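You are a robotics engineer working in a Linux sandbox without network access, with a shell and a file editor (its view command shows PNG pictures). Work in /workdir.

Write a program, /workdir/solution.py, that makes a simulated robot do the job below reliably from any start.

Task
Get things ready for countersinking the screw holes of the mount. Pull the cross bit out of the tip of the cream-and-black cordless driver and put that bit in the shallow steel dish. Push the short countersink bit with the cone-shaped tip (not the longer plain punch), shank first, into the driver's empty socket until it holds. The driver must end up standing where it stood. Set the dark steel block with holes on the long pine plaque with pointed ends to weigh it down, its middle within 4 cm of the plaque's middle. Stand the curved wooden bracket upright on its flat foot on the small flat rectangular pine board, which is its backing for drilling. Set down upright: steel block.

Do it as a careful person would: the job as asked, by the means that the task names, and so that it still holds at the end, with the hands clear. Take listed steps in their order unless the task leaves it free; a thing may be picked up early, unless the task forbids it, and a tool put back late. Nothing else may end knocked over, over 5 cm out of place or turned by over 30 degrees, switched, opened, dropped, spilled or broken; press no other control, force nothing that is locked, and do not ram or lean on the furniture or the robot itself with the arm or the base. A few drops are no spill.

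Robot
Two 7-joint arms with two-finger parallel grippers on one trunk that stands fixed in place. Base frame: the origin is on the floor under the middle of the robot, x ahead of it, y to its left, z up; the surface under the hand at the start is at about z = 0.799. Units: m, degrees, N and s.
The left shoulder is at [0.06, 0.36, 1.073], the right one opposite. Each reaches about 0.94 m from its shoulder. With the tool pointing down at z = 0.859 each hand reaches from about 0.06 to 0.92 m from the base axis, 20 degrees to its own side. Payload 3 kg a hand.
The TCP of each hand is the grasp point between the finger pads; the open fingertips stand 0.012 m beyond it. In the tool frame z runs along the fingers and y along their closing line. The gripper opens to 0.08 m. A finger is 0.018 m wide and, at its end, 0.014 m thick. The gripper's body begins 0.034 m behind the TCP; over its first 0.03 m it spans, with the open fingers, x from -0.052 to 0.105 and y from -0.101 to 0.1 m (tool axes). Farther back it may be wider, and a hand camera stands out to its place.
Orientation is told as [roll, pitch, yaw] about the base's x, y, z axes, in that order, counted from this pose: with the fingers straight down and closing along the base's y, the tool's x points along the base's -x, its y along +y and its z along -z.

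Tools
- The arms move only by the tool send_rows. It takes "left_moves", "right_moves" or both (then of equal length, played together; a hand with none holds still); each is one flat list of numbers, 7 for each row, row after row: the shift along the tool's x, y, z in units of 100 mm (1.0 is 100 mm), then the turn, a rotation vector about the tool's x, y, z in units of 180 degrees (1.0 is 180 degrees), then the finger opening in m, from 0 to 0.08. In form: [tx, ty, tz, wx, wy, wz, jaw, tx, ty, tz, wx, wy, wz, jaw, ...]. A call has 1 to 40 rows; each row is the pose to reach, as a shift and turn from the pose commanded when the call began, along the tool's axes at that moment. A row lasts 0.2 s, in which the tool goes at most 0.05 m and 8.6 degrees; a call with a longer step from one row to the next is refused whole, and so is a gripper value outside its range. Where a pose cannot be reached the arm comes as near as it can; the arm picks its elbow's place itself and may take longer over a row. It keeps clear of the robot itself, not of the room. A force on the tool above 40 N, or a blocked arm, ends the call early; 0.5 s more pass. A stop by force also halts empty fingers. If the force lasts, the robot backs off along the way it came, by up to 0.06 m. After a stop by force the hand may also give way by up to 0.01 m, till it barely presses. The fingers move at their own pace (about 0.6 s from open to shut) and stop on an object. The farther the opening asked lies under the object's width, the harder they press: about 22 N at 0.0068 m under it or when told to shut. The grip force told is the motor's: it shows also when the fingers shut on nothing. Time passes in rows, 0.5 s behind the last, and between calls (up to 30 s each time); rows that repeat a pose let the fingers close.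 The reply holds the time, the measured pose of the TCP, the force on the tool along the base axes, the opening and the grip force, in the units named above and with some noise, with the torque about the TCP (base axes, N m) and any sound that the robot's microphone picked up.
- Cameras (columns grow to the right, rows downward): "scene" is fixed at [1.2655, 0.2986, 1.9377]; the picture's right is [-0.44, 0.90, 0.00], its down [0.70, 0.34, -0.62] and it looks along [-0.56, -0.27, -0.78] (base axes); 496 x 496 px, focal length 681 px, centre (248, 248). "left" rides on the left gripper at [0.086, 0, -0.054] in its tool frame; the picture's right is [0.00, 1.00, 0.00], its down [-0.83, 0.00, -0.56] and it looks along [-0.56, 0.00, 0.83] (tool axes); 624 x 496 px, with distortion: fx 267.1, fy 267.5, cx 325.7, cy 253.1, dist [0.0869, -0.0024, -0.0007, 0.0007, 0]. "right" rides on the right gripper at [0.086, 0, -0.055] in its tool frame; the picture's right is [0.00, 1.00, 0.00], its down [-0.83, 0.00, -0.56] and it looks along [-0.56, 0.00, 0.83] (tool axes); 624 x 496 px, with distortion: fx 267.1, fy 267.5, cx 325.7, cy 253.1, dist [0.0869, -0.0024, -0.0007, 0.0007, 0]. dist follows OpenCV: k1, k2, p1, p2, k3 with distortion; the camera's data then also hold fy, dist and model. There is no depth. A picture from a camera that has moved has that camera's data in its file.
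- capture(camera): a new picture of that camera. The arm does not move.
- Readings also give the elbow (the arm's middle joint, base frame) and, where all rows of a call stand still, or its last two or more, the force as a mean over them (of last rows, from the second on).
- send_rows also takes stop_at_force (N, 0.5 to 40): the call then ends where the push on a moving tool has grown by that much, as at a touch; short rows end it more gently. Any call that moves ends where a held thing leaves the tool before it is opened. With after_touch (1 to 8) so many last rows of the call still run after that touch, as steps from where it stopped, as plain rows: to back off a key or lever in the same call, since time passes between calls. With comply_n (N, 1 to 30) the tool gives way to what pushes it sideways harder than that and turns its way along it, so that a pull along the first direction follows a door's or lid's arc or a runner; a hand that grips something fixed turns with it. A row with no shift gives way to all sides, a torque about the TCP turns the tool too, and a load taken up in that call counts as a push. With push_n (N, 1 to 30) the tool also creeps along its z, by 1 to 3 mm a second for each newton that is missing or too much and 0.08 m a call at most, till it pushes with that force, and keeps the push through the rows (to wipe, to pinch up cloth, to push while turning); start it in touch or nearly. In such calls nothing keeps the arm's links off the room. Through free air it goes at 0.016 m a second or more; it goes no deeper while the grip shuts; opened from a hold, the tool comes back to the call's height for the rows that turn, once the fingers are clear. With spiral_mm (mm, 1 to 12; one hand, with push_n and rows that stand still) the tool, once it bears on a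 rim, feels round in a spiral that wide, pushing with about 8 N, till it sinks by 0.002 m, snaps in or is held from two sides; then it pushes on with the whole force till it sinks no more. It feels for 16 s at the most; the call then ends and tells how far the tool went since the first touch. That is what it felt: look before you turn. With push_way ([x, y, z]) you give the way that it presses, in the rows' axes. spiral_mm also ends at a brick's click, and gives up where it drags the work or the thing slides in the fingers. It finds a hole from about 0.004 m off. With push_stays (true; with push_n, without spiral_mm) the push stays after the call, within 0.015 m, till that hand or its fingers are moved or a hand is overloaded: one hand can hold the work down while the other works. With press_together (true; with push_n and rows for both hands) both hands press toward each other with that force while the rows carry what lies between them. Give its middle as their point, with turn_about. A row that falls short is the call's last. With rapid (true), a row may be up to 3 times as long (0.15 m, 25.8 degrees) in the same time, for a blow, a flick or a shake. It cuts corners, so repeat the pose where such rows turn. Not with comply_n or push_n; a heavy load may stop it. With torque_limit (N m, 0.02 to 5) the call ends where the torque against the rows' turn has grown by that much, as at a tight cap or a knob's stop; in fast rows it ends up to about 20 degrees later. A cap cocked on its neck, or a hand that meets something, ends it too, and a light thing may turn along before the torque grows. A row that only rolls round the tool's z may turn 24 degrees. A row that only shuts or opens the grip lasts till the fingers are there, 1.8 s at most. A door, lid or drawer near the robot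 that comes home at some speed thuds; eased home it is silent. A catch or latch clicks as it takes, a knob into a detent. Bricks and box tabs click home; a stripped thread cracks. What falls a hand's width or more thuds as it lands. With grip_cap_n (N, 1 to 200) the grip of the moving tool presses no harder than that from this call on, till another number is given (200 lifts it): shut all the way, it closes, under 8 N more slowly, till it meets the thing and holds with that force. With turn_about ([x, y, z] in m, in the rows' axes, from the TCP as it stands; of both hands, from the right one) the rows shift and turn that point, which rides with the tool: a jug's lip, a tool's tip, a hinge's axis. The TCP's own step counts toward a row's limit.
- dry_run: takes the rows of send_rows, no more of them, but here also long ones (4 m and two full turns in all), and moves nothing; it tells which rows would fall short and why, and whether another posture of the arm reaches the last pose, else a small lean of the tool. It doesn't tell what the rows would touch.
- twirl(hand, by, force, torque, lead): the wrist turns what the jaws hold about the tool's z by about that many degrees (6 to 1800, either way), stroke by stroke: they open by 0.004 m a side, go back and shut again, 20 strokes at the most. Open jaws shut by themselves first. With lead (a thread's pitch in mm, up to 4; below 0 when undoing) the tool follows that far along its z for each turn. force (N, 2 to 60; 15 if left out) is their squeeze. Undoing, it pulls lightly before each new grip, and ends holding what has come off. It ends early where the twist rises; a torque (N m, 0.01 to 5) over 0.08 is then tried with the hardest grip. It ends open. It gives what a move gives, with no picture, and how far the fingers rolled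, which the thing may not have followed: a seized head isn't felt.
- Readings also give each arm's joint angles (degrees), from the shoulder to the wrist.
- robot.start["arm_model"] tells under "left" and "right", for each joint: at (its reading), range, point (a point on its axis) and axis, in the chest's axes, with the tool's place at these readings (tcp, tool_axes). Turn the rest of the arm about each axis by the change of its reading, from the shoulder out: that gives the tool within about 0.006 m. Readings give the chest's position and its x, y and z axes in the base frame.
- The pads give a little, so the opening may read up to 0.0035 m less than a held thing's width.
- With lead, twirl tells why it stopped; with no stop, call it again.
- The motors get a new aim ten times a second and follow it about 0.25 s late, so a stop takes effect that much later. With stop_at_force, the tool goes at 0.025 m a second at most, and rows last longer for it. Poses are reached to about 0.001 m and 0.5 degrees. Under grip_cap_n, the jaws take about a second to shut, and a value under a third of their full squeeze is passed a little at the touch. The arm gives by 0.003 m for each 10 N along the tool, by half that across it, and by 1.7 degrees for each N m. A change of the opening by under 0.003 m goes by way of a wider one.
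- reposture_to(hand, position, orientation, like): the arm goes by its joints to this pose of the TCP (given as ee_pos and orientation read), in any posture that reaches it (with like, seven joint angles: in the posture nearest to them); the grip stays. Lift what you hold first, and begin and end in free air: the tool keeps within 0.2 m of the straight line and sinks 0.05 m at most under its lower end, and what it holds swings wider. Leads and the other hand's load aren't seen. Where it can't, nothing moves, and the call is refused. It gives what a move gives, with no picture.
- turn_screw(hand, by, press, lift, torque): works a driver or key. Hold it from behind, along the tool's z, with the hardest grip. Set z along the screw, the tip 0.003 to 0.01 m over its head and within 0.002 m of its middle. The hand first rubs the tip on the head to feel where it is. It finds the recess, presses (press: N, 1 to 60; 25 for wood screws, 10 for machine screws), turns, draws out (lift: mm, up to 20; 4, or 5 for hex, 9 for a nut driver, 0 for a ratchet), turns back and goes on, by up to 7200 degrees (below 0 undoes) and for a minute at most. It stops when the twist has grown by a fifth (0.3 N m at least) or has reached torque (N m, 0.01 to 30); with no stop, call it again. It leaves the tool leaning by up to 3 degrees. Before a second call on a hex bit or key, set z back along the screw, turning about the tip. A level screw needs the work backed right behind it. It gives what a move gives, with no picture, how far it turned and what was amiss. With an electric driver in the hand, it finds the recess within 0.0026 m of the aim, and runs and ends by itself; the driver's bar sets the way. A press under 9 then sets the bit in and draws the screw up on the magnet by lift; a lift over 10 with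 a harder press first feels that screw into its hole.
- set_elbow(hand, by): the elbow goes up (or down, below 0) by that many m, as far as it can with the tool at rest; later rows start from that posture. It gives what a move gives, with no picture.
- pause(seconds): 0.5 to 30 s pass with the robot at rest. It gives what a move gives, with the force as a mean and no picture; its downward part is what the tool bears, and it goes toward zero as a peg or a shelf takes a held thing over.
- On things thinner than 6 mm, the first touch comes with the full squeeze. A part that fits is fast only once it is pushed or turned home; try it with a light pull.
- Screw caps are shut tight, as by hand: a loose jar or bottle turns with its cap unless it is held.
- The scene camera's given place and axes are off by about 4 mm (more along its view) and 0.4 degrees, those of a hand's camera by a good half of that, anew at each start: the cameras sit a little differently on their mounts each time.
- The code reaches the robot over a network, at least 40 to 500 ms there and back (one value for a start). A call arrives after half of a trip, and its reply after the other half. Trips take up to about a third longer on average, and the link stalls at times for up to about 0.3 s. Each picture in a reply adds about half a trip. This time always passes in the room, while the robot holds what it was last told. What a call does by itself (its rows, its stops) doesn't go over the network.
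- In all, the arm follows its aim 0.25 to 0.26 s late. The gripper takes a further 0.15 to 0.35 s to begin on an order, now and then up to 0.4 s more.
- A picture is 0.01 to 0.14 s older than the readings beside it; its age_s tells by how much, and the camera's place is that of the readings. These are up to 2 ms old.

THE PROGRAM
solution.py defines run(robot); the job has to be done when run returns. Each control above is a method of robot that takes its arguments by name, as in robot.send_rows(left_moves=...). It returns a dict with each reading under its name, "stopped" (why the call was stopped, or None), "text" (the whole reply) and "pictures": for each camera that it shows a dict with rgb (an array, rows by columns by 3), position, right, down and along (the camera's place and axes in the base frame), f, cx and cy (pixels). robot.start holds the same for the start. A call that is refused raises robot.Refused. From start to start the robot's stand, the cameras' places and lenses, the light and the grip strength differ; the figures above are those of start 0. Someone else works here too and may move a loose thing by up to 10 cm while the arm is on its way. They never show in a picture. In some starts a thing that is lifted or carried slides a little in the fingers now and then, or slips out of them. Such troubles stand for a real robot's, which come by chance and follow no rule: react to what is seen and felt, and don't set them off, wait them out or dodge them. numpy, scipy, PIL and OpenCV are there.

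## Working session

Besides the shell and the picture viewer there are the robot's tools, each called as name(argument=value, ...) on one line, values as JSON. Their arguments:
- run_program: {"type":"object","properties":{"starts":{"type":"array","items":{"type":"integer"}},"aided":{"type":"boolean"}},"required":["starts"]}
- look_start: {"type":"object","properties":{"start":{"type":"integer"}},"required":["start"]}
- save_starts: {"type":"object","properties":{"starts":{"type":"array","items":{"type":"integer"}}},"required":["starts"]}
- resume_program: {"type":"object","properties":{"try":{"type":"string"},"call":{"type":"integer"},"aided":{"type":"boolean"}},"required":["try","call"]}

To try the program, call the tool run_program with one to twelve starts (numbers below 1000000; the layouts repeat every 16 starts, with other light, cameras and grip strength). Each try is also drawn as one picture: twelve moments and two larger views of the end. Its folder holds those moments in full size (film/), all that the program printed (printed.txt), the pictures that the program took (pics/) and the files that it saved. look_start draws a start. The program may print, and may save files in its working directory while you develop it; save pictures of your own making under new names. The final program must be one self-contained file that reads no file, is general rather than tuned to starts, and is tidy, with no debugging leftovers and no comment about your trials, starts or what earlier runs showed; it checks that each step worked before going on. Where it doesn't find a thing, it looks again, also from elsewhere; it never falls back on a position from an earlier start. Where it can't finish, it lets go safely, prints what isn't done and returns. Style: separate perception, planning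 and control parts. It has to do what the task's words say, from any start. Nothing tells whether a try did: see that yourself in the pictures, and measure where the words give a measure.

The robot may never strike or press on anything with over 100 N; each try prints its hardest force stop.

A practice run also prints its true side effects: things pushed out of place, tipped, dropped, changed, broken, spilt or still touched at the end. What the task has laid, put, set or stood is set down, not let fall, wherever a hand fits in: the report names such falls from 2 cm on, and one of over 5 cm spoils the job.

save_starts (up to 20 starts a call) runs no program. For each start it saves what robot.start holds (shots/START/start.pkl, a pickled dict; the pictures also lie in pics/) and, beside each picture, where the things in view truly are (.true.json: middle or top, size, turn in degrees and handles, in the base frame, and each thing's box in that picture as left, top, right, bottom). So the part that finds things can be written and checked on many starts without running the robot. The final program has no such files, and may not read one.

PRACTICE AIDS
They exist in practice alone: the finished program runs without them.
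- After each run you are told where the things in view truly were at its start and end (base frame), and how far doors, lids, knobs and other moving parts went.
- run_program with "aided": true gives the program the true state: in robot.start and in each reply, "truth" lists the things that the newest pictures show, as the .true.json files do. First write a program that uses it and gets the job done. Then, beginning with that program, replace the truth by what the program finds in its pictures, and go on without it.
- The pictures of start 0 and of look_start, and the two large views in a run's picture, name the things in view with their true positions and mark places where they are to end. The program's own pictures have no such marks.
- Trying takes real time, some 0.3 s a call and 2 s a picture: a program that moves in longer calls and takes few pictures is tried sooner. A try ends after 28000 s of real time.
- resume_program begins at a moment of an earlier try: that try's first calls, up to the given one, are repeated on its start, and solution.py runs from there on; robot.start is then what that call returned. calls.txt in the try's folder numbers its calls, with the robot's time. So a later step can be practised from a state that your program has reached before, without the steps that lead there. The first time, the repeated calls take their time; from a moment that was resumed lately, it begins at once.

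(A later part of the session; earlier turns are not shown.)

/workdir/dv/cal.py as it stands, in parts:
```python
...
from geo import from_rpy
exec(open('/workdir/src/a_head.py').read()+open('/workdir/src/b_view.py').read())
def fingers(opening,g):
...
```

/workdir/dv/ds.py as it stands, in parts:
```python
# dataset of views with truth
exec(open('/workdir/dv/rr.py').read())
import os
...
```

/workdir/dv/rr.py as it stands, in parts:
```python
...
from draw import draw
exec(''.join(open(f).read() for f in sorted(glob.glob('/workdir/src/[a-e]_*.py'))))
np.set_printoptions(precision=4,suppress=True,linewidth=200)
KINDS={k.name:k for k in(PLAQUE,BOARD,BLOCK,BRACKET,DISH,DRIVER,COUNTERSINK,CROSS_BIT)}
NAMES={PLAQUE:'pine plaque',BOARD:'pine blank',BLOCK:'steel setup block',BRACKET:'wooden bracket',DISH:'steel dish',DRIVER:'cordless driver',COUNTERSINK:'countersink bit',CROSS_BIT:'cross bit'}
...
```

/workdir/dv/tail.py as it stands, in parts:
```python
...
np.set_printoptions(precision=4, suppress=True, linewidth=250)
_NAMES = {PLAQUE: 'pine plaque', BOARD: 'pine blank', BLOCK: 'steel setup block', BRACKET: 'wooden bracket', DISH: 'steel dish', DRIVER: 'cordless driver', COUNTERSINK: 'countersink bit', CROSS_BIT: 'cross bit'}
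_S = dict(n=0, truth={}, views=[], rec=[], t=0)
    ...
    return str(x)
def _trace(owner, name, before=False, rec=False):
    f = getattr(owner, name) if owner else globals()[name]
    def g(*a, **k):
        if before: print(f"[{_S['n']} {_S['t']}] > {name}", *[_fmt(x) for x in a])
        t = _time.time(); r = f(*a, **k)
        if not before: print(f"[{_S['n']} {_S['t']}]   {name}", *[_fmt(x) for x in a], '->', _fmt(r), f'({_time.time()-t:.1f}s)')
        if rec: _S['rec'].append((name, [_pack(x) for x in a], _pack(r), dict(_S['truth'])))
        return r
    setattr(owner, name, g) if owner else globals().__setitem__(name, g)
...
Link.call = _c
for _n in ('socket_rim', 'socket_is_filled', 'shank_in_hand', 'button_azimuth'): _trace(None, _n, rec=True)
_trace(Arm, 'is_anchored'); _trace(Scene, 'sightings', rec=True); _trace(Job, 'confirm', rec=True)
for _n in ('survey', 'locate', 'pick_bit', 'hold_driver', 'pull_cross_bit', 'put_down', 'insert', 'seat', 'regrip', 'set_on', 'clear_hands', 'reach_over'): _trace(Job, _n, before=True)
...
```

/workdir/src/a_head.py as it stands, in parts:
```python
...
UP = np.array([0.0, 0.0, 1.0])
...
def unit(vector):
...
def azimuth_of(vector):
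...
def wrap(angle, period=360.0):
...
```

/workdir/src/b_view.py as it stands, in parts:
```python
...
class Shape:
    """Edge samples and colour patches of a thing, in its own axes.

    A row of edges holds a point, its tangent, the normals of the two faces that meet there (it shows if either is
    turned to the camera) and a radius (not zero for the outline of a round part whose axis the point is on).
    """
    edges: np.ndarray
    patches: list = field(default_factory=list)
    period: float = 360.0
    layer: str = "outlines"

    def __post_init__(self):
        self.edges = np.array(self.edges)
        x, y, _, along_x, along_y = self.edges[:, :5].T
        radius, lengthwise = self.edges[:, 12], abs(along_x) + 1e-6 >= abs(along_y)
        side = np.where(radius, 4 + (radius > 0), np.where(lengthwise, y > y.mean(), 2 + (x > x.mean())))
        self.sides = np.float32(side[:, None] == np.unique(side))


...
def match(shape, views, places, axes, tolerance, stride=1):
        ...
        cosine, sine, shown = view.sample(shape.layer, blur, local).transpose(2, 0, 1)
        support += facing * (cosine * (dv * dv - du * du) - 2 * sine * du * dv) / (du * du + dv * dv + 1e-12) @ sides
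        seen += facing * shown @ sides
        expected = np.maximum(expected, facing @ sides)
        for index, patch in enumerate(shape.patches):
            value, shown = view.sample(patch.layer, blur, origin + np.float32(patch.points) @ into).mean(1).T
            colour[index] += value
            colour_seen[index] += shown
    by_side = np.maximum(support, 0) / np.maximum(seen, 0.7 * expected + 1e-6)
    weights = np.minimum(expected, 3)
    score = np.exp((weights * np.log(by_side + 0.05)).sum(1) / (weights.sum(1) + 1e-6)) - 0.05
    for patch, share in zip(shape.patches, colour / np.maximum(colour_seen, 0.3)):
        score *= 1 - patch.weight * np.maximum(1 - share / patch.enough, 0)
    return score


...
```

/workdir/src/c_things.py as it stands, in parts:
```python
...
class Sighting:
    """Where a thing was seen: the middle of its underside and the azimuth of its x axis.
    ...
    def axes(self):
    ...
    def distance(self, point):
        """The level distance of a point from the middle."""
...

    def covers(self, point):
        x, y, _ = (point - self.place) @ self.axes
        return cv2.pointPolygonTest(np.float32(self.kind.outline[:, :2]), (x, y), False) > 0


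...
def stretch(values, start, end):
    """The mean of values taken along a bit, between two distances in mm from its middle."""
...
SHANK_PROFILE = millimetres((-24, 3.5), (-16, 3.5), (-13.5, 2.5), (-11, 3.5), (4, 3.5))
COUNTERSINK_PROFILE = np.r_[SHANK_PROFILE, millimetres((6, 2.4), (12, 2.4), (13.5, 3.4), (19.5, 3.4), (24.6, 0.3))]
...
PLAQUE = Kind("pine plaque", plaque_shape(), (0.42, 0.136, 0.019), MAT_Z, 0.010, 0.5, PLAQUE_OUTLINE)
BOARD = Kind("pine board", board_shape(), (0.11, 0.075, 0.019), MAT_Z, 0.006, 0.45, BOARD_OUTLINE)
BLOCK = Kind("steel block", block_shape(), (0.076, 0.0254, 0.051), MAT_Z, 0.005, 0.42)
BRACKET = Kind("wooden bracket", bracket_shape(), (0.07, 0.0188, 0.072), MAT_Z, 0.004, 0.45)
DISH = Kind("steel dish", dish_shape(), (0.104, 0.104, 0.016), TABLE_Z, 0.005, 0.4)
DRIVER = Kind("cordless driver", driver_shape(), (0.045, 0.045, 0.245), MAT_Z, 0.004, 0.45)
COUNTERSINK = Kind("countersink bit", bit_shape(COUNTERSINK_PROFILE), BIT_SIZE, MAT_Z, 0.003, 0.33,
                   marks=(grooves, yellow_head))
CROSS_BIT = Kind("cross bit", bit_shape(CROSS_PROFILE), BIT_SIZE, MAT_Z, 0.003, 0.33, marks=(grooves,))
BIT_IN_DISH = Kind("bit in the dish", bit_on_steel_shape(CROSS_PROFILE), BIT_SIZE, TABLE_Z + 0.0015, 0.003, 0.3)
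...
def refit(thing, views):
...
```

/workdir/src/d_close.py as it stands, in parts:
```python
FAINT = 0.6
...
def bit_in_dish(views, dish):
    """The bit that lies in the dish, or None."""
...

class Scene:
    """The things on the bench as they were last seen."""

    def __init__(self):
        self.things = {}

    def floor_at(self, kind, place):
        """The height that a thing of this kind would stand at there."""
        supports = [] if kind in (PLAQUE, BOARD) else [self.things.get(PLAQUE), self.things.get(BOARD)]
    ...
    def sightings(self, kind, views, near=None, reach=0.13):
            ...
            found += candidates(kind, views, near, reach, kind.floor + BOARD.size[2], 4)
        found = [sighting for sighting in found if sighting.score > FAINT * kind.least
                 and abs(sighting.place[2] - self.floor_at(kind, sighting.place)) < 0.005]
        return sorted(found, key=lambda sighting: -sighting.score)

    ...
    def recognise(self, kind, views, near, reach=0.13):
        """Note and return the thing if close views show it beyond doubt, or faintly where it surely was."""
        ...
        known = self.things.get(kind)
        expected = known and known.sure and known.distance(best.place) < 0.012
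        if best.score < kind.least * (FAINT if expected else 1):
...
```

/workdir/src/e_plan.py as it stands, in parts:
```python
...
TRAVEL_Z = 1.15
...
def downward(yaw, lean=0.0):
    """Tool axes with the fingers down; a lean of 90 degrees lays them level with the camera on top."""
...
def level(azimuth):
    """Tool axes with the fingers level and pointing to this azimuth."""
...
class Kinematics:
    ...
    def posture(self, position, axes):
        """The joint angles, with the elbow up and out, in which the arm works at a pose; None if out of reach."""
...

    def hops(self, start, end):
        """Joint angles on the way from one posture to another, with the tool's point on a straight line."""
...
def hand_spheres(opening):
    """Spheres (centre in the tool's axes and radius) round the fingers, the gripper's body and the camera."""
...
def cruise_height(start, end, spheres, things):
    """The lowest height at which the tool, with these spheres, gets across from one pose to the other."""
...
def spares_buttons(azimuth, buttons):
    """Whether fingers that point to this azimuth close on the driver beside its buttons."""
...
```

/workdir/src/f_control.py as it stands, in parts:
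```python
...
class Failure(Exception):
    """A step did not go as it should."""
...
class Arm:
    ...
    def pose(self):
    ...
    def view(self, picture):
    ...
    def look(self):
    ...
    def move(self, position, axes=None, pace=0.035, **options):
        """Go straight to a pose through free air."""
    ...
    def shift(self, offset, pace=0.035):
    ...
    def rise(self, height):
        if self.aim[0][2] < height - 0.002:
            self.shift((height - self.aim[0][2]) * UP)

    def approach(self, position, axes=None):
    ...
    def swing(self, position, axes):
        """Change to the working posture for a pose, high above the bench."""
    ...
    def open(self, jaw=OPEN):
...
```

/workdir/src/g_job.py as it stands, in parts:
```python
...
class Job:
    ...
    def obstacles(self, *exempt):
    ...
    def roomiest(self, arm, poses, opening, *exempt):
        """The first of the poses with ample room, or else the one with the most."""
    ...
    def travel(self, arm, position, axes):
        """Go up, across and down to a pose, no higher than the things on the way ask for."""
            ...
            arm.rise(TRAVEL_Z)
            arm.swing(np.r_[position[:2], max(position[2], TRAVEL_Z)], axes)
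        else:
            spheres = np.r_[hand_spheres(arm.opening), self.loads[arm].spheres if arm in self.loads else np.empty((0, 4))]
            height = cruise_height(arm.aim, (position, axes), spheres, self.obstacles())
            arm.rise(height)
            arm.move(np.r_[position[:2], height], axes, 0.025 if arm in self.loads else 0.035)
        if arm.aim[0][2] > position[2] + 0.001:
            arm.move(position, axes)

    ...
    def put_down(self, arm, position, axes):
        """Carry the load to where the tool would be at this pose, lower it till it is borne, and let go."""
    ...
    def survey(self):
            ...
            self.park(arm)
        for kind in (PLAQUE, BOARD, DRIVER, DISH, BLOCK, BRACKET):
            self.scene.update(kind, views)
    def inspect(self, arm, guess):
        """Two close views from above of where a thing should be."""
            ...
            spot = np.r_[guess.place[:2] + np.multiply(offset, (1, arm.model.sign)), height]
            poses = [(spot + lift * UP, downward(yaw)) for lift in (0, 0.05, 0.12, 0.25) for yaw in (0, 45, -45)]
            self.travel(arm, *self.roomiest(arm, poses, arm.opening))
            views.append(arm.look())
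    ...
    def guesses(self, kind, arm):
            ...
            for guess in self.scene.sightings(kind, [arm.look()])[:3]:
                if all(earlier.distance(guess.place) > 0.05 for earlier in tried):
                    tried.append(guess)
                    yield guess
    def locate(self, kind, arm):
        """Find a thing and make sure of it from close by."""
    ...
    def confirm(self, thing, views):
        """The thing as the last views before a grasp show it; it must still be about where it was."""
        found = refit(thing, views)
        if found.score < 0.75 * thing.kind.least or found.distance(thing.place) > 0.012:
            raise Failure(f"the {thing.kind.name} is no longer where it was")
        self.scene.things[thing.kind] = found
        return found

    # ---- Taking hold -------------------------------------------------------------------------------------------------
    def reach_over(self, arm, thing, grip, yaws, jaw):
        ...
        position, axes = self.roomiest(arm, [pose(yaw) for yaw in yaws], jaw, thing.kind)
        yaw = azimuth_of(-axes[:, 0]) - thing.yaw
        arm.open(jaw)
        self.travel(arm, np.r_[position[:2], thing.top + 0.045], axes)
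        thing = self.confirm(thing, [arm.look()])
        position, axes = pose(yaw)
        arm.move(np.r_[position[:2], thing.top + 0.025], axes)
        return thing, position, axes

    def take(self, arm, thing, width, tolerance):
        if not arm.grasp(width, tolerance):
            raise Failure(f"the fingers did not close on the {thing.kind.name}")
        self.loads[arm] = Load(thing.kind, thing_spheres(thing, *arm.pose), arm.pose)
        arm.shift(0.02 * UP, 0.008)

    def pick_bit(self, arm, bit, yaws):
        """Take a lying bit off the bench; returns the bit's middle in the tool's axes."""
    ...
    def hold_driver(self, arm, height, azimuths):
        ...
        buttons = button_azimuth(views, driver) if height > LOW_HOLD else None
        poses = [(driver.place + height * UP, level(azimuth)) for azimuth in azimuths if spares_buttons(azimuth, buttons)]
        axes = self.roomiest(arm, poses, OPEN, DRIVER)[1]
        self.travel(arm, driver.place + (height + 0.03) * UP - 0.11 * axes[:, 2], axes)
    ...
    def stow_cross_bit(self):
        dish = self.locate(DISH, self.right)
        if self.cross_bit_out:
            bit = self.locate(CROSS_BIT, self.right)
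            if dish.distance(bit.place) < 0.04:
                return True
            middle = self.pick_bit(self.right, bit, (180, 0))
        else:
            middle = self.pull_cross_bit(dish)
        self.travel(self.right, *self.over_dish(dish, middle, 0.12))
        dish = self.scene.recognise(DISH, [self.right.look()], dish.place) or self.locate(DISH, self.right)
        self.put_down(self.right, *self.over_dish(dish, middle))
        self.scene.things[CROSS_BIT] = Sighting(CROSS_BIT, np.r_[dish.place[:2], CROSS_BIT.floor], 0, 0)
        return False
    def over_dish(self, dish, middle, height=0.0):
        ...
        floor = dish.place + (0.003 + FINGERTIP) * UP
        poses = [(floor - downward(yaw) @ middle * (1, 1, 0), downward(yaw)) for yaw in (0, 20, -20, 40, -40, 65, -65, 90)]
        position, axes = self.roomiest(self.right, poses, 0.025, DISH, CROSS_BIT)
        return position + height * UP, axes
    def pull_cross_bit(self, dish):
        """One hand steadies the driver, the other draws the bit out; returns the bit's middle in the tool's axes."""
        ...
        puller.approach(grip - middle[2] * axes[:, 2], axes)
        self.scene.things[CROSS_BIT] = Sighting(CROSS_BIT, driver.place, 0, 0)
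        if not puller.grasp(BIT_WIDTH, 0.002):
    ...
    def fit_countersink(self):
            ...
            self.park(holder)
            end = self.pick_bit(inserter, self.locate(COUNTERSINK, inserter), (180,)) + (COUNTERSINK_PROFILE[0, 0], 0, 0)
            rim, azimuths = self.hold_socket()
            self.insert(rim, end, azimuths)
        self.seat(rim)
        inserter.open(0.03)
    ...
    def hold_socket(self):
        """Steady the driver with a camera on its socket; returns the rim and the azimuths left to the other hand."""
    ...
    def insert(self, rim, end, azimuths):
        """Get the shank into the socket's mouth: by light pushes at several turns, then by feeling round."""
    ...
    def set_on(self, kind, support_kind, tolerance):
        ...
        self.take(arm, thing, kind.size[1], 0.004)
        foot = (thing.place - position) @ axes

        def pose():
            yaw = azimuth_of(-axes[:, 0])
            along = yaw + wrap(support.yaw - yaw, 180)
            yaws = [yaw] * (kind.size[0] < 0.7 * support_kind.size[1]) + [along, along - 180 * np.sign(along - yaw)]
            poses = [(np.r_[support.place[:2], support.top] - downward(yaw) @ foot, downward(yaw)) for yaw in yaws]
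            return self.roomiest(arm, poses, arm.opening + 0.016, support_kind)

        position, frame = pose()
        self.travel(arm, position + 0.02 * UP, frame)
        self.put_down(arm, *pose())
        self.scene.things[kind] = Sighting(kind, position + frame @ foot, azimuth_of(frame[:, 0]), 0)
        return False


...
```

```bash
cd /workdir && python3 - <<'E'
def sub(p,*pairs):
    p='/workdir/src/'+p; s=open(p).read()
    for a,b in pairs:
        assert s.count(a)==1,(p,a,s.count(a)); s=s.replace(a,b)
    open(p,'w').write(s)
sub('b_view.py',
('''    turned to the camera) and a radius (not zero for the outline of a round part whose axis the point is on).
    """''','''    turned to the camera) and a radius (not zero for the outline of a round part whose axis the point is on).
    The period is the turn after which it looks the same; in_view is the share of each side that has to be in view.
    """'''),
('''    layer: str = "outlines"
''','''    layer: str = "outlines"
    in_view: float = 0.7
'''),
("np.maximum(seen, 0.7 * expected + 1e-6)","np.maximum(seen, shape.in_view * expected + 1e-6)"))
sub('c_things.py',
('''    def covers(self, point):''','''    def agrees_with(self, other):
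        period = self.kind.shape.period
        return self.distance(other.place) < 0.012 and (not period or abs(wrap(self.yaw - other.yaw, period)) < 15)

    def covers(self, point):'''))
sub('d_close.py',
('''known.sure and known.distance(best.place) < 0.012''','''known.sure and known.agrees_with(best)'''),
('''        found = [sighting for sighting in found if sighting.score > FAINT * kind.least
''','''        if kind is not DISH and DISH in self.things:
            found = [sighting for sighting in found if self.things[DISH].distance(sighting.place) > 0.04]
        found = [sighting for sighting in found if sighting.score > FAINT * kind.least
'''),
('''class Scene:''','''def has_stayed(thing, view):
    """Whether the part of a thing that a view shows is where it was."""
    partly = replace(thing.kind, shape=replace(thing.kind.shape, in_view=0.15))
    fit = refit(replace(thing, kind=partly), [view])
    return fit.score > FAINT * thing.kind.least and abs((fit.place - thing.place) @ thing.axes[:, 1]) < 0.012


class Scene:'''))
sub('e_plan.py',
('''    def hops(self''','''    def within_reach(self, position, axes):
        """The position, drawn in towards the shoulder as far as it takes for the arm not to be at full stretch."""
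        outward = (position - self.points[1]) * (1, 1, 0)
        for _ in range(int((np.linalg.norm(outward) - 0.6) / 0.01)):
            if self.posture(position + 0.01 * unit(outward), axes) is not None:
                break
            position = position - 0.01 * unit(outward)
        return position

    def hops(self'''))
sub('f_control.py',
('''        if self.aim[0][2] < height - 0.002:
            self.shift((height - self.aim[0][2]) * UP)
''','''        """Go straight up to this height; an arm that is stretched out draws in by stages on the way."""
        while self.aim[0][2] < height - 0.002:
            goal = np.r_[self.aim[0][:2], height]
            if not np.allclose(self.model.within_reach(goal, self.aim[1]), goal):
                goal = self.model.within_reach(np.r_[goal[:2], min(height, self.aim[0][2] + 0.06)], self.aim[1])
            self.move(goal)
'''))
sub('g_job.py',
('''            arm.swing(np.r_[position[:2], max(position[2], TRAVEL_Z)], axes)
        else:
            spheres = np.r_[hand_spheres(arm.opening), self.loads[arm].spheres if arm in self.loads else np.empty((0, 4))]
            height = cruise_height(arm.aim, (position, axes), spheres, self.obstacles())
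            arm.rise(height)
            arm.move(np.r_[position[:2], height], axes, 0.025 if arm in self.loads else 0.035)
        if arm.aim[0][2] > position[2] + 0.001:
''','''            arm.swing(arm.model.within_reach(np.r_[position[:2], max(position[2], TRAVEL_Z)], axes), axes)
        else:
            spheres, pace = hand_spheres(arm.opening), 0.035
            if arm in self.loads:
                spheres, pace = np.r_[spheres, self.loads[arm].spheres], 0.025
            height = cruise_height(arm.aim, (position, axes), spheres, self.obstacles())
            arm.rise(height)
            arm.move(arm.model.within_reach(np.r_[position[:2], height], axes), axes, pace)
        if np.linalg.norm(arm.aim[0] - position) > 0.001:
'''),
('''        for kind in (PLAQUE, BOARD, DRIVER, DISH, BLOCK, BRACKET):''','''        for kind in (PLAQUE, BOARD, DRIVER, DISH, BLOCK, BRACKET):'''),
('''            poses = [(spot + lift * UP, downward(yaw)) for lift in (0, 0.05, 0.12, 0.25) for yaw in (0, 45, -45)]
''','''            spots = [arm.model.within_reach(spot + lift * UP, downward(0)) for lift in (0, 0.05, 0.12, 0.25)]
            poses = [(spot, downward(yaw)) for spot in spots for yaw in (0, 45, -45)]
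'''),
('''                if all(earlier.distance(guess.place) > 0.05 for earlier in tried):
''','''                is_new = all(earlier.distance(guess.place) > 0.05 for earlier in tried)
                if is_new and arm.model.sign * guess.place[1] > -0.28:
'''),
('''        found = refit(thing, views)
        if found.score < 0.75 * thing.kind.least or found.distance(thing.place) > 0.012:
            raise Failure(f"the {thing.kind.name} is no longer where it was")
        self.scene.things[thing.kind] = found
        return found
''','''        found = self.scene.recognise(thing.kind, views, thing.place, 0.06)
        if found is None or not found.agrees_with(thing):
            raise Failure(f"the {thing.kind.name} is no longer where it was")
        return replace(found, yaw=thing.yaw + wrap(found.yaw - thing.yaw, 180))
'''),
('''        self.travel(arm, np.r_[position[:2], thing.top + 0.045], axes)
''','''        self.travel(arm, np.r_[position[:2], thing.top + 0.045] - 0.015 * axes[:, 0], axes)
'''),
('''        poses = [(driver.place + height * UP, level(azimuth)) for azimuth in azimuths if spares_buttons(azimuth, buttons)]
''','''        azimuths = [azimuth for azimuth in azimuths if spares_buttons(azimuth, buttons)]
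        poses = [(driver.place + height * UP, level(azimuth)) for azimuth in azimuths]
'''),
('''        dish = self.locate(DISH, self.right)
        if self.cross_bit_out:
            bit = self.locate(CROSS_BIT, self.right)
            if dish.distance(bit.place) < 0.04:
                return True
            middle = self.pick_bit(self.right, bit, (180, 0))
        else:
            middle = self.pull_cross_bit(dish)
''','''        dish = self.locate(DISH, self.right)
        if not self.cross_bit_out:
            middle = self.pull_cross_bit(dish)
        elif bit_in_dish([self.right.look()], dish) or bit_in_dish(self.inspect(self.right, dish), dish):
            self.scene.things.pop(CROSS_BIT, None)
            return True
        else:
            middle = self.pick_bit(self.right, self.locate(CROSS_BIT, self.right), (180, 0))
'''),
('''Sighting(CROSS_BIT, np.r_[dish.place[:2], CROSS_BIT.floor], 0, 0)''','''Sighting(CROSS_BIT, np.r_[dish.place[:2], CROSS_BIT.floor], 0)'''),
('''        poses = [(floor - downward(yaw) @ middle * (1, 1, 0), downward(yaw)) for yaw in (0, 20, -20, 40, -40, 65, -65, 90)]
''','''        frames = [downward(yaw) for yaw in (0, 20, -20, 40, -40, 65, -65, 90)]
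        poses = [(floor - axes @ middle * (1, 1, 0), axes) for axes in frames]
'''),
('''Sighting(CROSS_BIT, driver.place, 0, 0)''','''Sighting(CROSS_BIT, driver.place, 0)'''),
('''            end = self.pick_bit(inserter, self.locate(COUNTERSINK, inserter), (180,)) + (COUNTERSINK_PROFILE[0, 0], 0, 0)
            rim, azimuths = self.hold_socket()
            self.insert(rim, end, azimuths)
''','''            bit = self.locate(COUNTERSINK, inserter)
            rim, azimuths = self.hold_socket()
            middle = self.pick_bit(inserter, bit, (180,))
            self.insert(rim, middle + (SHANK_PROFILE[0, 0], 0, 0), azimuths)
'''),
('''        def pose():
            yaw = azimuth_of(-axes[:, 0])
            along = yaw + wrap(support.yaw - yaw, 180)
            yaws = [yaw] * (kind.size[0] < 0.7 * support_kind.size[1]) + [along, along - 180 * np.sign(along - yaw)]
            poses = [(np.r_[support.place[:2], support.top] - downward(yaw) @ foot, downward(yaw)) for yaw in yaws]
            return self.roomiest(arm, poses, arm.opening + 0.016, support_kind)

        position, frame = pose()
        self.travel(arm, position + 0.02 * UP, frame)
        self.put_down(arm, *pose())
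        self.scene.things[kind] = Sighting(kind, position + frame @ foot, azimuth_of(frame[:, 0]), 0)
        return False
''','''        yaw = azimuth_of(-axes[:, 0])
        along = yaw + wrap(support.yaw - yaw, 180)
        yaws = [yaw] * (kind.size[0] < 0.7 * support_kind.size[1]) + [along, along - 180 * np.sign(along - yaw)]
        poses = [(np.r_[support.place[:2], support.top] - downward(yaw) @ foot, downward(yaw)) for yaw in yaws]
        position, frame = self.roomiest(arm, poses, arm.opening + 0.016, support_kind)
        self.travel(arm, position + 0.025 * UP - 0.025 * frame[:, 0], frame)
        if not has_stayed(support, arm.look()):
            raise Failure(f"the {support_kind.name} is no longer where it was")
        self.put_down(arm, position, frame)
        turned = azimuth_of(frame[:, 0]) - azimuth_of(axes[:, 0])
        self.scene.things[kind] = Sighting(kind, position + frame @ foot, thing.yaw + turned, sure=True)
        return False
'''),
('''        foot = (thing.place - position) @ axes

''','''        foot = (thing.place - position) @ axes
'''))
p='/workdir/dv/tail.py'; s=open(p).read()
s=s.replace("CROSS_BIT: 'cross bit'}","CROSS_BIT: 'cross bit', BIT_IN_DISH: 'cross bit'}")
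s=s.replace("'button_azimuth'):","'button_azimuth', 'bit_in_dish', 'has_stayed'):")
s=s.replace("_trace(Scene, 'sightings', rec=True); _trace(Job, 'confirm', rec=True)","_trace(Scene, 'sightings', rec=True, quiet=True); _trace(Scene, 'recognise'); _trace(Job, 'confirm', rec=True, quiet=True)")
s=s.replace("def _trace(owner, name, before=False, rec=False):","def _trace(owner, name, before=False, rec=False, quiet=False):").replace("if not before: print(","if not before and not (quiet and (name == 'confirm' or len(a) > 3 and a[3] is not None and len(a[2]) < 3)): print(")
s=s.replace("""e = f" err {np.round((x.place[:2]-t['centre'][:2])*1000,1)} tyaw {t.get('yaw')} tz {t['centre'][2]} tilt {t.get('tilt')}\"""","""e = f" err {np.round((x.place[:2]-t['centre'][:2])*1000,1)}\"""")
open(p,'w').write(s)
p='/workdir/dv/rr.py'; s=open(p).read()
s=s.replace("COUNTERSINK,CROSS_BIT)}","COUNTERSINK,CROSS_BIT,BIT_IN_DISH)}")
open(p,'w').write(s)
E
./build.sh dev; grep -n "shank_in_hand\|is_anchored\|socket_" runs/019_start1/log.txt | cut -c1-170; grep -A32 "shank_in_hand" runs/019_start1/log.txt | cut -c1-130 | sed 's/ q\[.*\]//' | tail -31
```

```text
1451 solution.py
49:[42 87.8]   socket_rim [V042_right] [ 0.649  -0.1195  1.0142] -> [[ 0.6494 -0.1207  1.0142], 0.3313] (0.0s)
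141:[129 235.3]   socket_rim [V129_right] [ 0.6488 -0.121   1.0142] -> [[ 0.6502 -0.1184  1.0142], 0.4502] (0.1s)
155:[144 258.0]   shank_in_hand [V138_right, V141_right, V144_right] [[[ 0.6328 -0.1038  1.0569], R], [[ 0.6671 -0.1158  1.0556], R], [[ 0.6504 -0.1103  1.0564], R]] [-0.
195:[182 327.3]   is_anchored left 3 -> True (10.2s)
199:[186 332.0]   socket_is_filled V186_right [ 0.6502 -0.1184  1.0142] -> True (0.1s)
      146 send l [0.6508, -0.1091, 1.0424] [9.1, 89.8, 99.0] F[-0.5, -0.5, 0.7] o=0.0064 {'stop_at_
      147 send l [0.6508, -0.1092, 1.0423] [-8.3, 89.9, 81.6] F[0.1, 0.4, 2.2] o=0.0064 {'push_n': 
      148 send l [0.6497, -0.1095, 1.0485] [9.3, 89.8, 99.3] F[0.4, -0.2, -0.6] o=0.0064 {'stop_at_
      149 send l [0.6495, -0.1096, 1.0463] [174.3, 89.7, -87.6] F[0.3, 0.4, -0.4] o=0.0064   
      150 send l [0.6495, -0.1095, 1.0422] [177.8, 89.7, -84.2] F[0.0, -0.1, 0.5] o=0.0064 {'stop_
      151 send l [0.6494, -0.1096, 1.0421] [-173.7, 89.7, -75.7] F[-0.3, 0.5, 4.3] o=0.0064 {'push
      152 send l [0.6504, -0.1104, 1.0487] [177.8, 89.8, -84.2] F[0.0, 0.2, -0.4] o=0.0064 {'stop_a
      153 send l [0.6487, -0.1106, 1.0461] [-44.1, 89.7, 61.7] F[-0.7, -0.1, 0.0] o=0.0064   
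      154 send l [0.6487, -0.1103, 1.0423] [-47.4, 89.8, 58.4] F[-0.3, 0.3, 0.3] o=0.0064 {'stop_
      155 send l [0.6487, -0.1104, 1.0423] [-69.0, 89.8, 36.8] F[0.0, 0.5, 3.1] o=0.0064 {'push_n
      156 send l [0.6479, -0.1106, 1.049] [-44.6, 89.7, 61.2] F[1.4, -0.5, 0.7] o=0.0064 {'stop_a
      157 send l [0.6473, -0.1109, 1.045] [-170.0, 89.8, -55.9] F[0.3, -0.6, -0.5] o=0.0064   
      158 send l [0.6485, -0.1121, 1.0423] [-168.4, 89.8, -54.3] F[-0.4, -0.2, 0.1] o=0.0064 {'sto
      159 send l [0.6484, -0.1122, 1.0422] [-165.6, 89.7, -51.5] F[-0.3, -0.4, 2.6] o=0.0064 {'pus
      160 send l [0.6484, -0.1109, 1.0494] [-161.5, 89.8, -47.4] F[-0.1, 0.3, 0.3] o=0.0064 {'stop
      161 send l [0.6468, -0.1123, 1.0452] [176.6, 89.8, -61.3] F[0.3, 0.3, -0.5] o=0.0064   
      162 send l [0.6475, -0.1121, 1.0422] [-175.8, 89.8, -53.7] F[-0.1, 0.0, 1.0] o=0.0064 {'sto
      163 send l [0.6475, -0.1123, 1.0422] [-171.2, 89.7, -49.1] F[-1.1, 1.1, 2.7] o=0.0064 {'pus
      164 send l [0.6474, -0.1122, 1.0484] [-171.2, 89.8, -49.1] F[0.1, -0.4, -0.4] o=0.0064 {'st
      165 send l [0.6532, -0.1097, 1.0459] [175.9, 89.8, -102.0] F[-0.2, 1.0, -0.4] o=0.0064   
      166 send l [0.6531, -0.111, 1.0421] [175.3, 89.8, -102.5] F[-0.8, 0.1, 0.2] o=0.0064 {'stop_a
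      167 send l [0.6531, -0.1111, 1.042] [-174.1, 89.7, -91.9] F[-0.7, 1.1, 3.1] o=0.0064 {'push_n
      168 send l [0.6528, -0.1113, 1.0492] [174.7, 89.8, -103.0] F[0.2, -0.2, 0.1] o=0.0064 {'stop_
      169 send l [0.6543, -0.1122, 1.0451] [162.0, 89.9, -124.1] F[0.6, -0.3, 0.4] o=0.0064   
      170 send l [0.6548, -0.1119, 1.0422] [160.8, 89.9, -125.3] F[-0.4, 0.7, 0.5] o=0.0064 {'stop_
      171 send l [0.6547, -0.112, 1.0421] [-178.5, 89.8, -104.5] F[-0.8, 0.7, 2.8] o=0.0064 {'push_
      172 send l [0.6544, -0.1115, 1.049] [164.1, 89.9, -121.9] F[0.6, 0.6, 0.0] o=0.0064 {'stop_at
      173 send l [0.6521, -0.1103, 1.0455] [-53.5, 89.9, 36.3] F[-0.8, 0.6, 0.1] o=0.0064   
      174 send l [0.651, -0.1116, 1.0421] [-65.0, 89.9, 24.7] F[-0.5, -0.9, 0.8] o=0.0064 {'stop_at
      175 send l [0.6495, -0.1114, 1.0237] [159.9, 89.0, -110.6] F[-0.3, -0.8, 0.7] o=0.0064 {'push
[175 316.8] > seat  [ 0.6502 -0.1184  1.0142]
```

run_program(starts=[16,18,19,28,37,42], aided=true)

```text
start 16: the program ran to its end; ended at 563 s after 311 calls; force stops 0; side effects: none; picture: runs/020_start16/film.png
truly, at the start (base frame, m): driver socket middle [0.7, -0.17, 1.0], turned to 0.0 degrees (shut 0.0, open 360.0); steel dish top [0.67, -0.33, 0.801], turned -90.0 degrees; countersink bit middle [0.722, 0.058, 0.805], turned 101.0 degrees; steel setup block middle [0.652, 0.218, 0.827], turned -55.0 degrees; pine plaque middle [0.588, 0.049, 0.811], turned -90.0 degrees; wooden bracket middle [0.733, 0.217, 0.838], turned 11.0 degrees; pine blank middle [0.45, 0.15, 0.812], turned -90.0 degrees; cross bit middle [0.7, -0.17, 1.021], turned -90.0 degrees; driver forward button middle [0.7, -0.193, 0.954], slid to -0.0 (shut 0.0, open 0.003); driver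 reverse button middle [0.7, -0.193, 0.934], slid to -0.0 (shut 0.0, open 0.003); cordless driver middle [0.7, -0.17, 0.894], turned -90.0 degrees; blue screwdriver middle [0.464, -0.282, 0.815], turned 26.0 degrees; centre punch middle [0.508, -0.072, 0.806], turned 42.0 degrees; cutting mat middle [0.616, 0.057, 0.8], turned -90.0 degrees; steel dish middle [0.67, -0.33, 0.807], turned -90.0 degrees
truly, at the end (base frame, m): driver socket middle [0.7, -0.17, 1.0], turned to 11.9 degrees (shut 0.0, open 360.0); steel dish top [0.67, -0.331, 0.801], turned -90.0 degrees; countersink bit middle [0.7, -0.17, 1.02], turned 114.0 degrees; steel setup block middle [0.589, 0.052, 0.846], turned -55.0 degrees; pine plaque middle [0.588, 0.049, 0.811], turned -90.0 degrees; wooden bracket middle [0.451, 0.151, 0.857], turned 90.0 degrees; pine blank middle [0.45, 0.15, 0.812], turned -90.0 degrees; wax sponge middle [0.47, -0.59, 0.813]; ruler middle [0.415, 0.61, 0.8], turned -88.0 degrees; sanding block middle [0.6, -0.48, 0.814], turned -20.0 degrees; blue screwdriver middle [0.464, -0.282, 0.815], turned 26.0 degrees; spring clamp middle [0.53, 0.67, 0.811], turned -60.0 degrees
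truly, parts that move: driver socket turns from 0 (shut) to 360 (open) degrees: 0 at the start, -0.1 to 11.9 on the way, 11.9 at the end; driver forward button slides from 0 (shut) to 3 (open) mm: -0 at the start, -0 to -0 on the way, -0 at the end; driver reverse button slides from 0 (shut) to 3 (open) mm: -0 at the start, -0 to -0 on the way, -0 at the end; screw case catch turns from 0 (shut) to 80 (open) degrees: -0 at the start, -0 to -0 on the way, -0 at the end; screw case lid turns from 0 (shut) to 115 (open) degrees: -0 at the start, -0 to -0 on the way, -0 at the end; lamp shade turns from -20 (shut) to 50 (open) degrees: 0 at the start, 0 to 0 on the way, 0 at the end
1x The job is done.

start 18: the program ran to its end; ended at 475 s after 311 calls; force stops 0; side effects: none; picture: runs/020_start18/film.png
truly, at the start (base frame, m): driver socket middle [0.65, -0.17, 1.0], turned to 0.0 degrees (shut 0.0, open 360.0); steel dish top [0.62, -0.33, 0.801], turned -90.0 degrees; countersink bit middle [0.672, 0.058, 0.805], turned 101.0 degrees; steel setup block middle [0.602, 0.218, 0.827], turned -55.0 degrees; pine plaque middle [0.538, 0.049, 0.811], turned -90.0 degrees; wooden bracket middle [0.683, 0.217, 0.838], turned 11.0 degrees; pine blank middle [0.4, 0.15, 0.812], turned -90.0 degrees; cross bit middle [0.65, -0.17, 1.021], turned -90.0 degrees; driver forward button middle [0.65, -0.193, 0.954], slid to -0.0 (shut 0.0, open 0.003); driver reverse button middle [0.65, -0.193, 0.934], slid to -0.0 (shut 0.0, open 0.003); cordless driver middle [0.65, -0.17, 0.894], turned -90.0 degrees; blue screwdriver middle [0.414, -0.282, 0.815], turned 26.0 degrees; steel dish middle [0.62, -0.33, 0.807], turned -90.0 degrees; sanding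 block middle [0.55, -0.48, 0.814], turned -20.0 degrees; centre punch middle [0.458, -0.072, 0.806], turned 42.0 degrees; paste wax tin lid middle [0.69, -0.51, 0.83], turned -90.0 degrees
truly, at the end (base frame, m): driver socket middle [0.65, -0.17, 1.0], turned to -4.7 degrees (shut 0.0, open 360.0); steel dish top [0.62, -0.329, 0.801], turned -90.0 degrees; countersink bit middle [0.65, -0.17, 1.02], turned 79.0 degrees; steel setup block middle [0.538, 0.05, 0.846], turned -55.0 degrees; pine plaque middle [0.538, 0.049, 0.811], turned -90.0 degrees; wooden bracket middle [0.399, 0.15, 0.857], turned 90.0 degrees; pine blank middle [0.4, 0.15, 0.812], turned -90.0 degrees; wax sponge middle [0.42, -0.59, 0.813]; sanding block middle [0.55, -0.48, 0.814], turned -20.0 degrees; ruler middle [0.365, 0.61, 0.8], turned -88.0 degrees; blue screwdriver middle [0.414, -0.282, 0.815], turned 26.0 degrees; driver forward button middle [0.65, -0.193, 0.954], slid to -0.0 (shut 0.0, open 0.003); spring clamp middle [0.48, 0.67, 0.811], turned -60.0 degrees; driver reverse button middle [0.65, -0.193, 0.934], slid to -0.0 (shut 0.0, open 0.003)
truly, parts that move: driver socket turns from 0 (shut) to 360 (open) degrees: 0 at the start, -4.7 to 0 on the way, -4.7 at the end; driver forward button slides from 0 (shut) to 3 (open) mm: -0 at the start, -0 to -0 on the way, -0 at the end; driver reverse button slides from 0 (shut) to 3 (open) mm: -0 at the start, -0 to -0 on the way, -0 at the end; screw case catch turns from 0 (shut) to 80 (open) degrees: -0 at the start, -0 to -0 on the way, -0 at the end; screw case lid turns from 0 (shut) to 115 (open) degrees: -0 at the start, -0 to -0 on the way, -0 at the end; lamp shade turns from -20 (shut) to 50 (open) degrees: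 0 at the start, 0 to 0 on the way, 0 at the end
1x The job is done.

start 19: the program ran to its end; ended at 667 s after 384 calls; force stops 0; side effects: none; picture: runs/020_start19/film.png
truly, at the start (base frame, m): driver socket middle [0.7, -0.17, 1.0], turned to 0.0 degrees (shut 0.0, open 360.0); steel dish top [0.67, -0.33, 0.801], turned -90.0 degrees; countersink bit middle [0.722, 0.058, 0.805], turned 101.0 degrees; steel setup block middle [0.652, 0.218, 0.827], turned -55.0 degrees; pine plaque middle [0.588, 0.049, 0.811], turned -90.0 degrees; wooden bracket middle [0.733, 0.217, 0.838], turned 11.0 degrees; pine blank middle [0.45, 0.15, 0.812], turned -90.0 degrees; cross bit middle [0.7, -0.17, 1.021], turned -90.0 degrees; driver forward button middle [0.7, -0.193, 0.954], slid to -0.0 (shut 0.0, open 0.003); driver reverse button middle [0.7, -0.193, 0.934], slid to -0.0 (shut 0.0, open 0.003); cordless driver middle [0.7, -0.17, 0.894], turned -90.0 degrees; blue screwdriver middle [0.464, -0.282, 0.815], turned 26.0 degrees; cutting mat middle [0.616, 0.057, 0.8], turned -90.0 degrees; steel dish middle [0.67, -0.33, 0.807], turned -90.0 degrees; centre punch middle [0.508, -0.072, 0.806], turned 42.0 degrees
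truly, at the end (base frame, m): driver socket middle [0.7, -0.17, 1.0], turned to 0.1 degrees (shut 0.0, open 360.0); steel dish top [0.671, -0.331, 0.801], turned -90.0 degrees; countersink bit middle [0.7, -0.17, 1.02], turned 91.0 degrees; steel setup block middle [0.587, 0.049, 0.846], turned -55.0 degrees; pine plaque middle [0.588, 0.049, 0.811], turned -90.0 degrees; wooden bracket middle [0.449, 0.15, 0.857], turned 90.0 degrees; pine blank middle [0.45, 0.15, 0.812], turned -90.0 degrees; wax sponge middle [0.47, -0.59, 0.813]; sanding block middle [0.6, -0.48, 0.814], turned -20.0 degrees; blue screwdriver middle [0.464, -0.282, 0.815], turned 26.0 degrees
truly, parts that move: driver socket turns from 0 (shut) to 360 (open) degrees: 0 at the start, -0.6 to 0.4 on the way, 0.1 at the end; driver forward button slides from 0 (shut) to 3 (open) mm: -0 at the start, -0 to -0 on the way, -0 at the end; driver reverse button slides from 0 (shut) to 3 (open) mm: -0 at the start, -0 to -0 on the way, -0 at the end; hilt button slides from 0 (shut) to 2 (open) mm: -0 at the start, -0 to -0 on the way, -0 at the end; screw case catch turns from 0 (shut) to 80 (open) degrees: -0 at the start, -0 to -0 on the way, -0 at the end; screw case lid turns from 0 (shut) to 115 (open) degrees: -0 at the start, -0 to -0 on the way, -0 at the end; lamp shade turns from -20 (shut) to 50 (open) degrees: 0 at the start, 0 to 0 on the way, 0 at the end
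1x the countersink bit is nowhere to be seen.; 1x The job is done.

start 28: the program ran to its end; ended at 829 s after 440 calls; force stops 0; side effects: none; picture: runs/020_start28/film.png
truly, at the start (base frame, m): driver socket middle [0.65, -0.12, 1.0], turned to 0.0 degrees (shut 0.0, open 360.0); steel dish top [0.62, -0.28, 0.801], turned -90.0 degrees; countersink bit middle [0.672, 0.108, 0.805], turned 101.0 degrees; steel setup block middle [0.602, 0.268, 0.827], turned -55.0 degrees; pine plaque middle [0.538, 0.099, 0.811], turned -90.0 degrees; wooden bracket middle [0.683, 0.267, 0.838], turned 11.0 degrees; pine blank middle [0.4, 0.2, 0.812], turned -90.0 degrees; cross bit middle [0.65, -0.12, 1.021], turned -90.0 degrees; driver forward button middle [0.65, -0.143, 0.954], slid to -0.0 (shut 0.0, open 0.003); driver reverse button middle [0.65, -0.143, 0.934], slid to -0.0 (shut 0.0, open 0.003); cordless driver middle [0.65, -0.12, 0.894], turned -90.0 degrees; cutting mat middle [0.566, 0.107, 0.8], turned -90.0 degrees; blue screwdriver middle [0.414, -0.232, 0.815], turned 26.0 degrees; centre punch middle [0.458, -0.022, 0.806], turned 42.0 degrees
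truly, at the end (base frame, m): driver socket middle [0.65, -0.121, 1.0], turned to -20.1 degrees (shut 0.0, open 360.0); steel dish top [0.62, -0.277, 0.801], turned -90.0 degrees; countersink bit middle [0.65, -0.121, 1.02], turned 60.0 degrees; steel setup block middle [0.539, 0.101, 0.846], turned -55.0 degrees; pine plaque middle [0.538, 0.099, 0.811], turned -90.0 degrees; wooden bracket middle [0.4, 0.2, 0.857], turned 90.0 degrees; pine blank middle [0.4, 0.2, 0.812], turned -90.0 degrees; wax sponge middle [0.42, -0.54, 0.813]; sanding block middle [0.55, -0.43, 0.814], turned -20.0 degrees
truly, parts that move: driver socket turns from 0 (shut) to 360 (open) degrees: 0 at the start, -24.3 to 0 on the way, -20.1 at the end; driver forward button slides from 0 (shut) to 3 (open) mm: -0 at the start, -0 to -0 on the way, -0 at the end; driver reverse button slides from 0 (shut) to 3 (open) mm: -0 at the start, -0 to -0 on the way, -0 at the end; screw case catch turns from 0 (shut) to 80 (open) degrees: -0 at the start, -0 to -0 on the way, -0 at the end; screw case lid turns from 0 (shut) to 115 (open) degrees: -0 at the start, -0 to -0 on the way, -0 at the end; lamp shade turns from -20 (shut) to 50 (open) degrees: 0 at the start, 0 to 0 on the way, 0 at the end
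1x the countersink bit did not go into the socket.; 1x The job is done.

start 37: the program ran to its end; ended at 541 s after 312 calls; force stops 0; side effects: none; picture: runs/020_start37/film.png
truly, at the start (base frame, m): driver socket middle [0.65, -0.17, 1.0], turned to 0.0 degrees (shut 0.0, open 360.0); steel dish top [0.62, -0.33, 0.801], turned -90.0 degrees; countersink bit middle [0.672, 0.058, 0.805], turned 101.0 degrees; steel setup block middle [0.602, 0.218, 0.827], turned -55.0 degrees; pine plaque middle [0.538, 0.049, 0.811], turned -90.0 degrees; wooden bracket middle [0.683, 0.217, 0.838], turned 11.0 degrees; pine blank middle [0.4, 0.15, 0.812], turned -90.0 degrees; cross bit middle [0.65, -0.17, 1.021], turned -90.0 degrees; driver forward button middle [0.65, -0.193, 0.954], slid to -0.0 (shut 0.0, open 0.003); driver reverse button middle [0.65, -0.193, 0.934], slid to -0.0 (shut 0.0, open 0.003); cordless driver middle [0.65, -0.17, 0.894], turned -90.0 degrees; steel dish middle [0.62, -0.33, 0.807], turned -90.0 degrees; blue screwdriver middle [0.414, -0.282, 0.815], turned 26.0 degrees; cutting mat middle [0.566, 0.057, 0.8], turned -90.0 degrees; centre punch middle [0.458, -0.072, 0.806], turned 42.0 degrees; sanding block middle [0.55, -0.48, 0.814], turned -20.0 degrees
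truly, at the end (base frame, m): driver socket middle [0.65, -0.17, 1.0], turned to 7.0 degrees (shut 0.0, open 360.0); steel dish top [0.62, -0.329, 0.801], turned -90.0 degrees; countersink bit middle [0.65, -0.17, 1.02], turned 103.0 degrees; steel setup block middle [0.538, 0.053, 0.846], turned -55.0 degrees; pine plaque middle [0.538, 0.049, 0.811], turned -90.0 degrees; wooden bracket middle [0.399, 0.152, 0.857], turned 90.0 degrees; pine blank middle [0.4, 0.15, 0.812], turned -90.0 degrees; wax sponge middle [0.42, -0.59, 0.813]; sanding block middle [0.55, -0.48, 0.814], turned -20.0 degrees; ruler middle [0.365, 0.61, 0.8], turned -88.0 degrees; blue screwdriver middle [0.414, -0.282, 0.815], turned 26.0 degrees; driver forward button middle [0.65, -0.193, 0.954], slid to -0.0 (shut 0.0, open 0.003); driver reverse button middle [0.65, -0.193, 0.934], slid to -0.0 (shut 0.0, open 0.003)
truly, parts that move: driver socket turns from 0 (shut) to 360 (open) degrees: 0 at the start, 0 to 7 on the way, 7 at the end; driver forward button slides from 0 (shut) to 3 (open) mm: -0 at the start, -0 to -0 on the way, -0 at the end; driver reverse button slides from 0 (shut) to 3 (open) mm: -0 at the start, -0 to -0 on the way, -0 at the end; hilt button slides from 0 (shut) to 2 (open) mm: -0 at the start, -0 to -0 on the way, -0 at the end; screw case catch turns from 0 (shut) to 80 (open) degrees: -0 at the start, -0 to -0 on the way, -0 at the end; screw case lid turns from 0 (shut) to 115 (open) degrees: -0 at the start, -0 to -0 on the way, -0 at the end; lamp shade turns from -20 (shut) to 50 (open) degrees: 0 at the start, 0 to 0 on the way, 0 at the end
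1x The job is done.

start 42: the program ran to its end; ended at 472 s after 311 calls; force stops 0; side effects: none; picture: runs/020_start42/film.png
truly, at the start (base frame, m): driver socket middle [0.65, -0.12, 1.0], turned to 0.0 degrees (shut 0.0, open 360.0); steel dish top [0.62, -0.28, 0.801], turned -90.0 degrees; countersink bit middle [0.672, 0.108, 0.805], turned 101.0 degrees; steel setup block middle [0.602, 0.268, 0.827], turned -55.0 degrees; pine plaque middle [0.538, 0.099, 0.811], turned -90.0 degrees; wooden bracket middle [0.683, 0.267, 0.838], turned 11.0 degrees; pine blank middle [0.4, 0.2, 0.812], turned -90.0 degrees; cross bit middle [0.65, -0.12, 1.021], turned -90.0 degrees; driver forward button middle [0.65, -0.143, 0.954], slid to -0.0 (shut 0.0, open 0.003); driver reverse button middle [0.65, -0.143, 0.934], slid to -0.0 (shut 0.0, open 0.003); cordless driver middle [0.65, -0.12, 0.894], turned -90.0 degrees; steel dish middle [0.62, -0.28, 0.807], turned -90.0 degrees; centre punch middle [0.458, -0.022, 0.806], turned 42.0 degrees; blue screwdriver middle [0.414, -0.232, 0.815], turned 26.0 degrees
truly, at the end (base frame, m): driver socket middle [0.65, -0.121, 1.0], turned to -0.1 degrees (shut 0.0, open 360.0); steel dish top [0.62, -0.282, 0.801], turned -89.0 degrees; countersink bit middle [0.65, -0.121, 1.02], turned 89.0 degrees; steel setup block middle [0.538, 0.105, 0.846], turned -55.0 degrees; pine plaque middle [0.538, 0.099, 0.811], turned -90.0 degrees; wooden bracket middle [0.4, 0.201, 0.857], turned 90.0 degrees; pine blank middle [0.4, 0.2, 0.812], turned -90.0 degrees; wax sponge middle [0.42, -0.54, 0.813]; sanding block middle [0.55, -0.43, 0.814], turned -20.0 degrees
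truly, parts that move: driver socket turns from 0 (shut) to 360 (open) degrees: 0 at the start, -0.3 to 0 on the way, -0.1 at the end; driver forward button slides from 0 (shut) to 3 (open) mm: -0 at the start, -0 to -0 on the way, -0 at the end; driver reverse button slides from 0 (shut) to 3 (open) mm: -0 at the start, -0 to -0 on the way, -0 at the end; hilt button slides from 0 (shut) to 2 (open) mm: -0 at the start, -0 to -0 on the way, -0 at the end; screw case catch turns from 0 (shut) to 80 (open) degrees: -0 at the start, -0 to -0 on the way, -0 at the end; screw case lid turns from 0 (shut) to 115 (open) degrees: -0 at the start, -0 to -0 on the way, -0 at the end; lamp shade turns from -20 (shut) to 50 (open) degrees: 0 at the start, 0 to 0 on the way, 0 at the end
1x The job is done.
```

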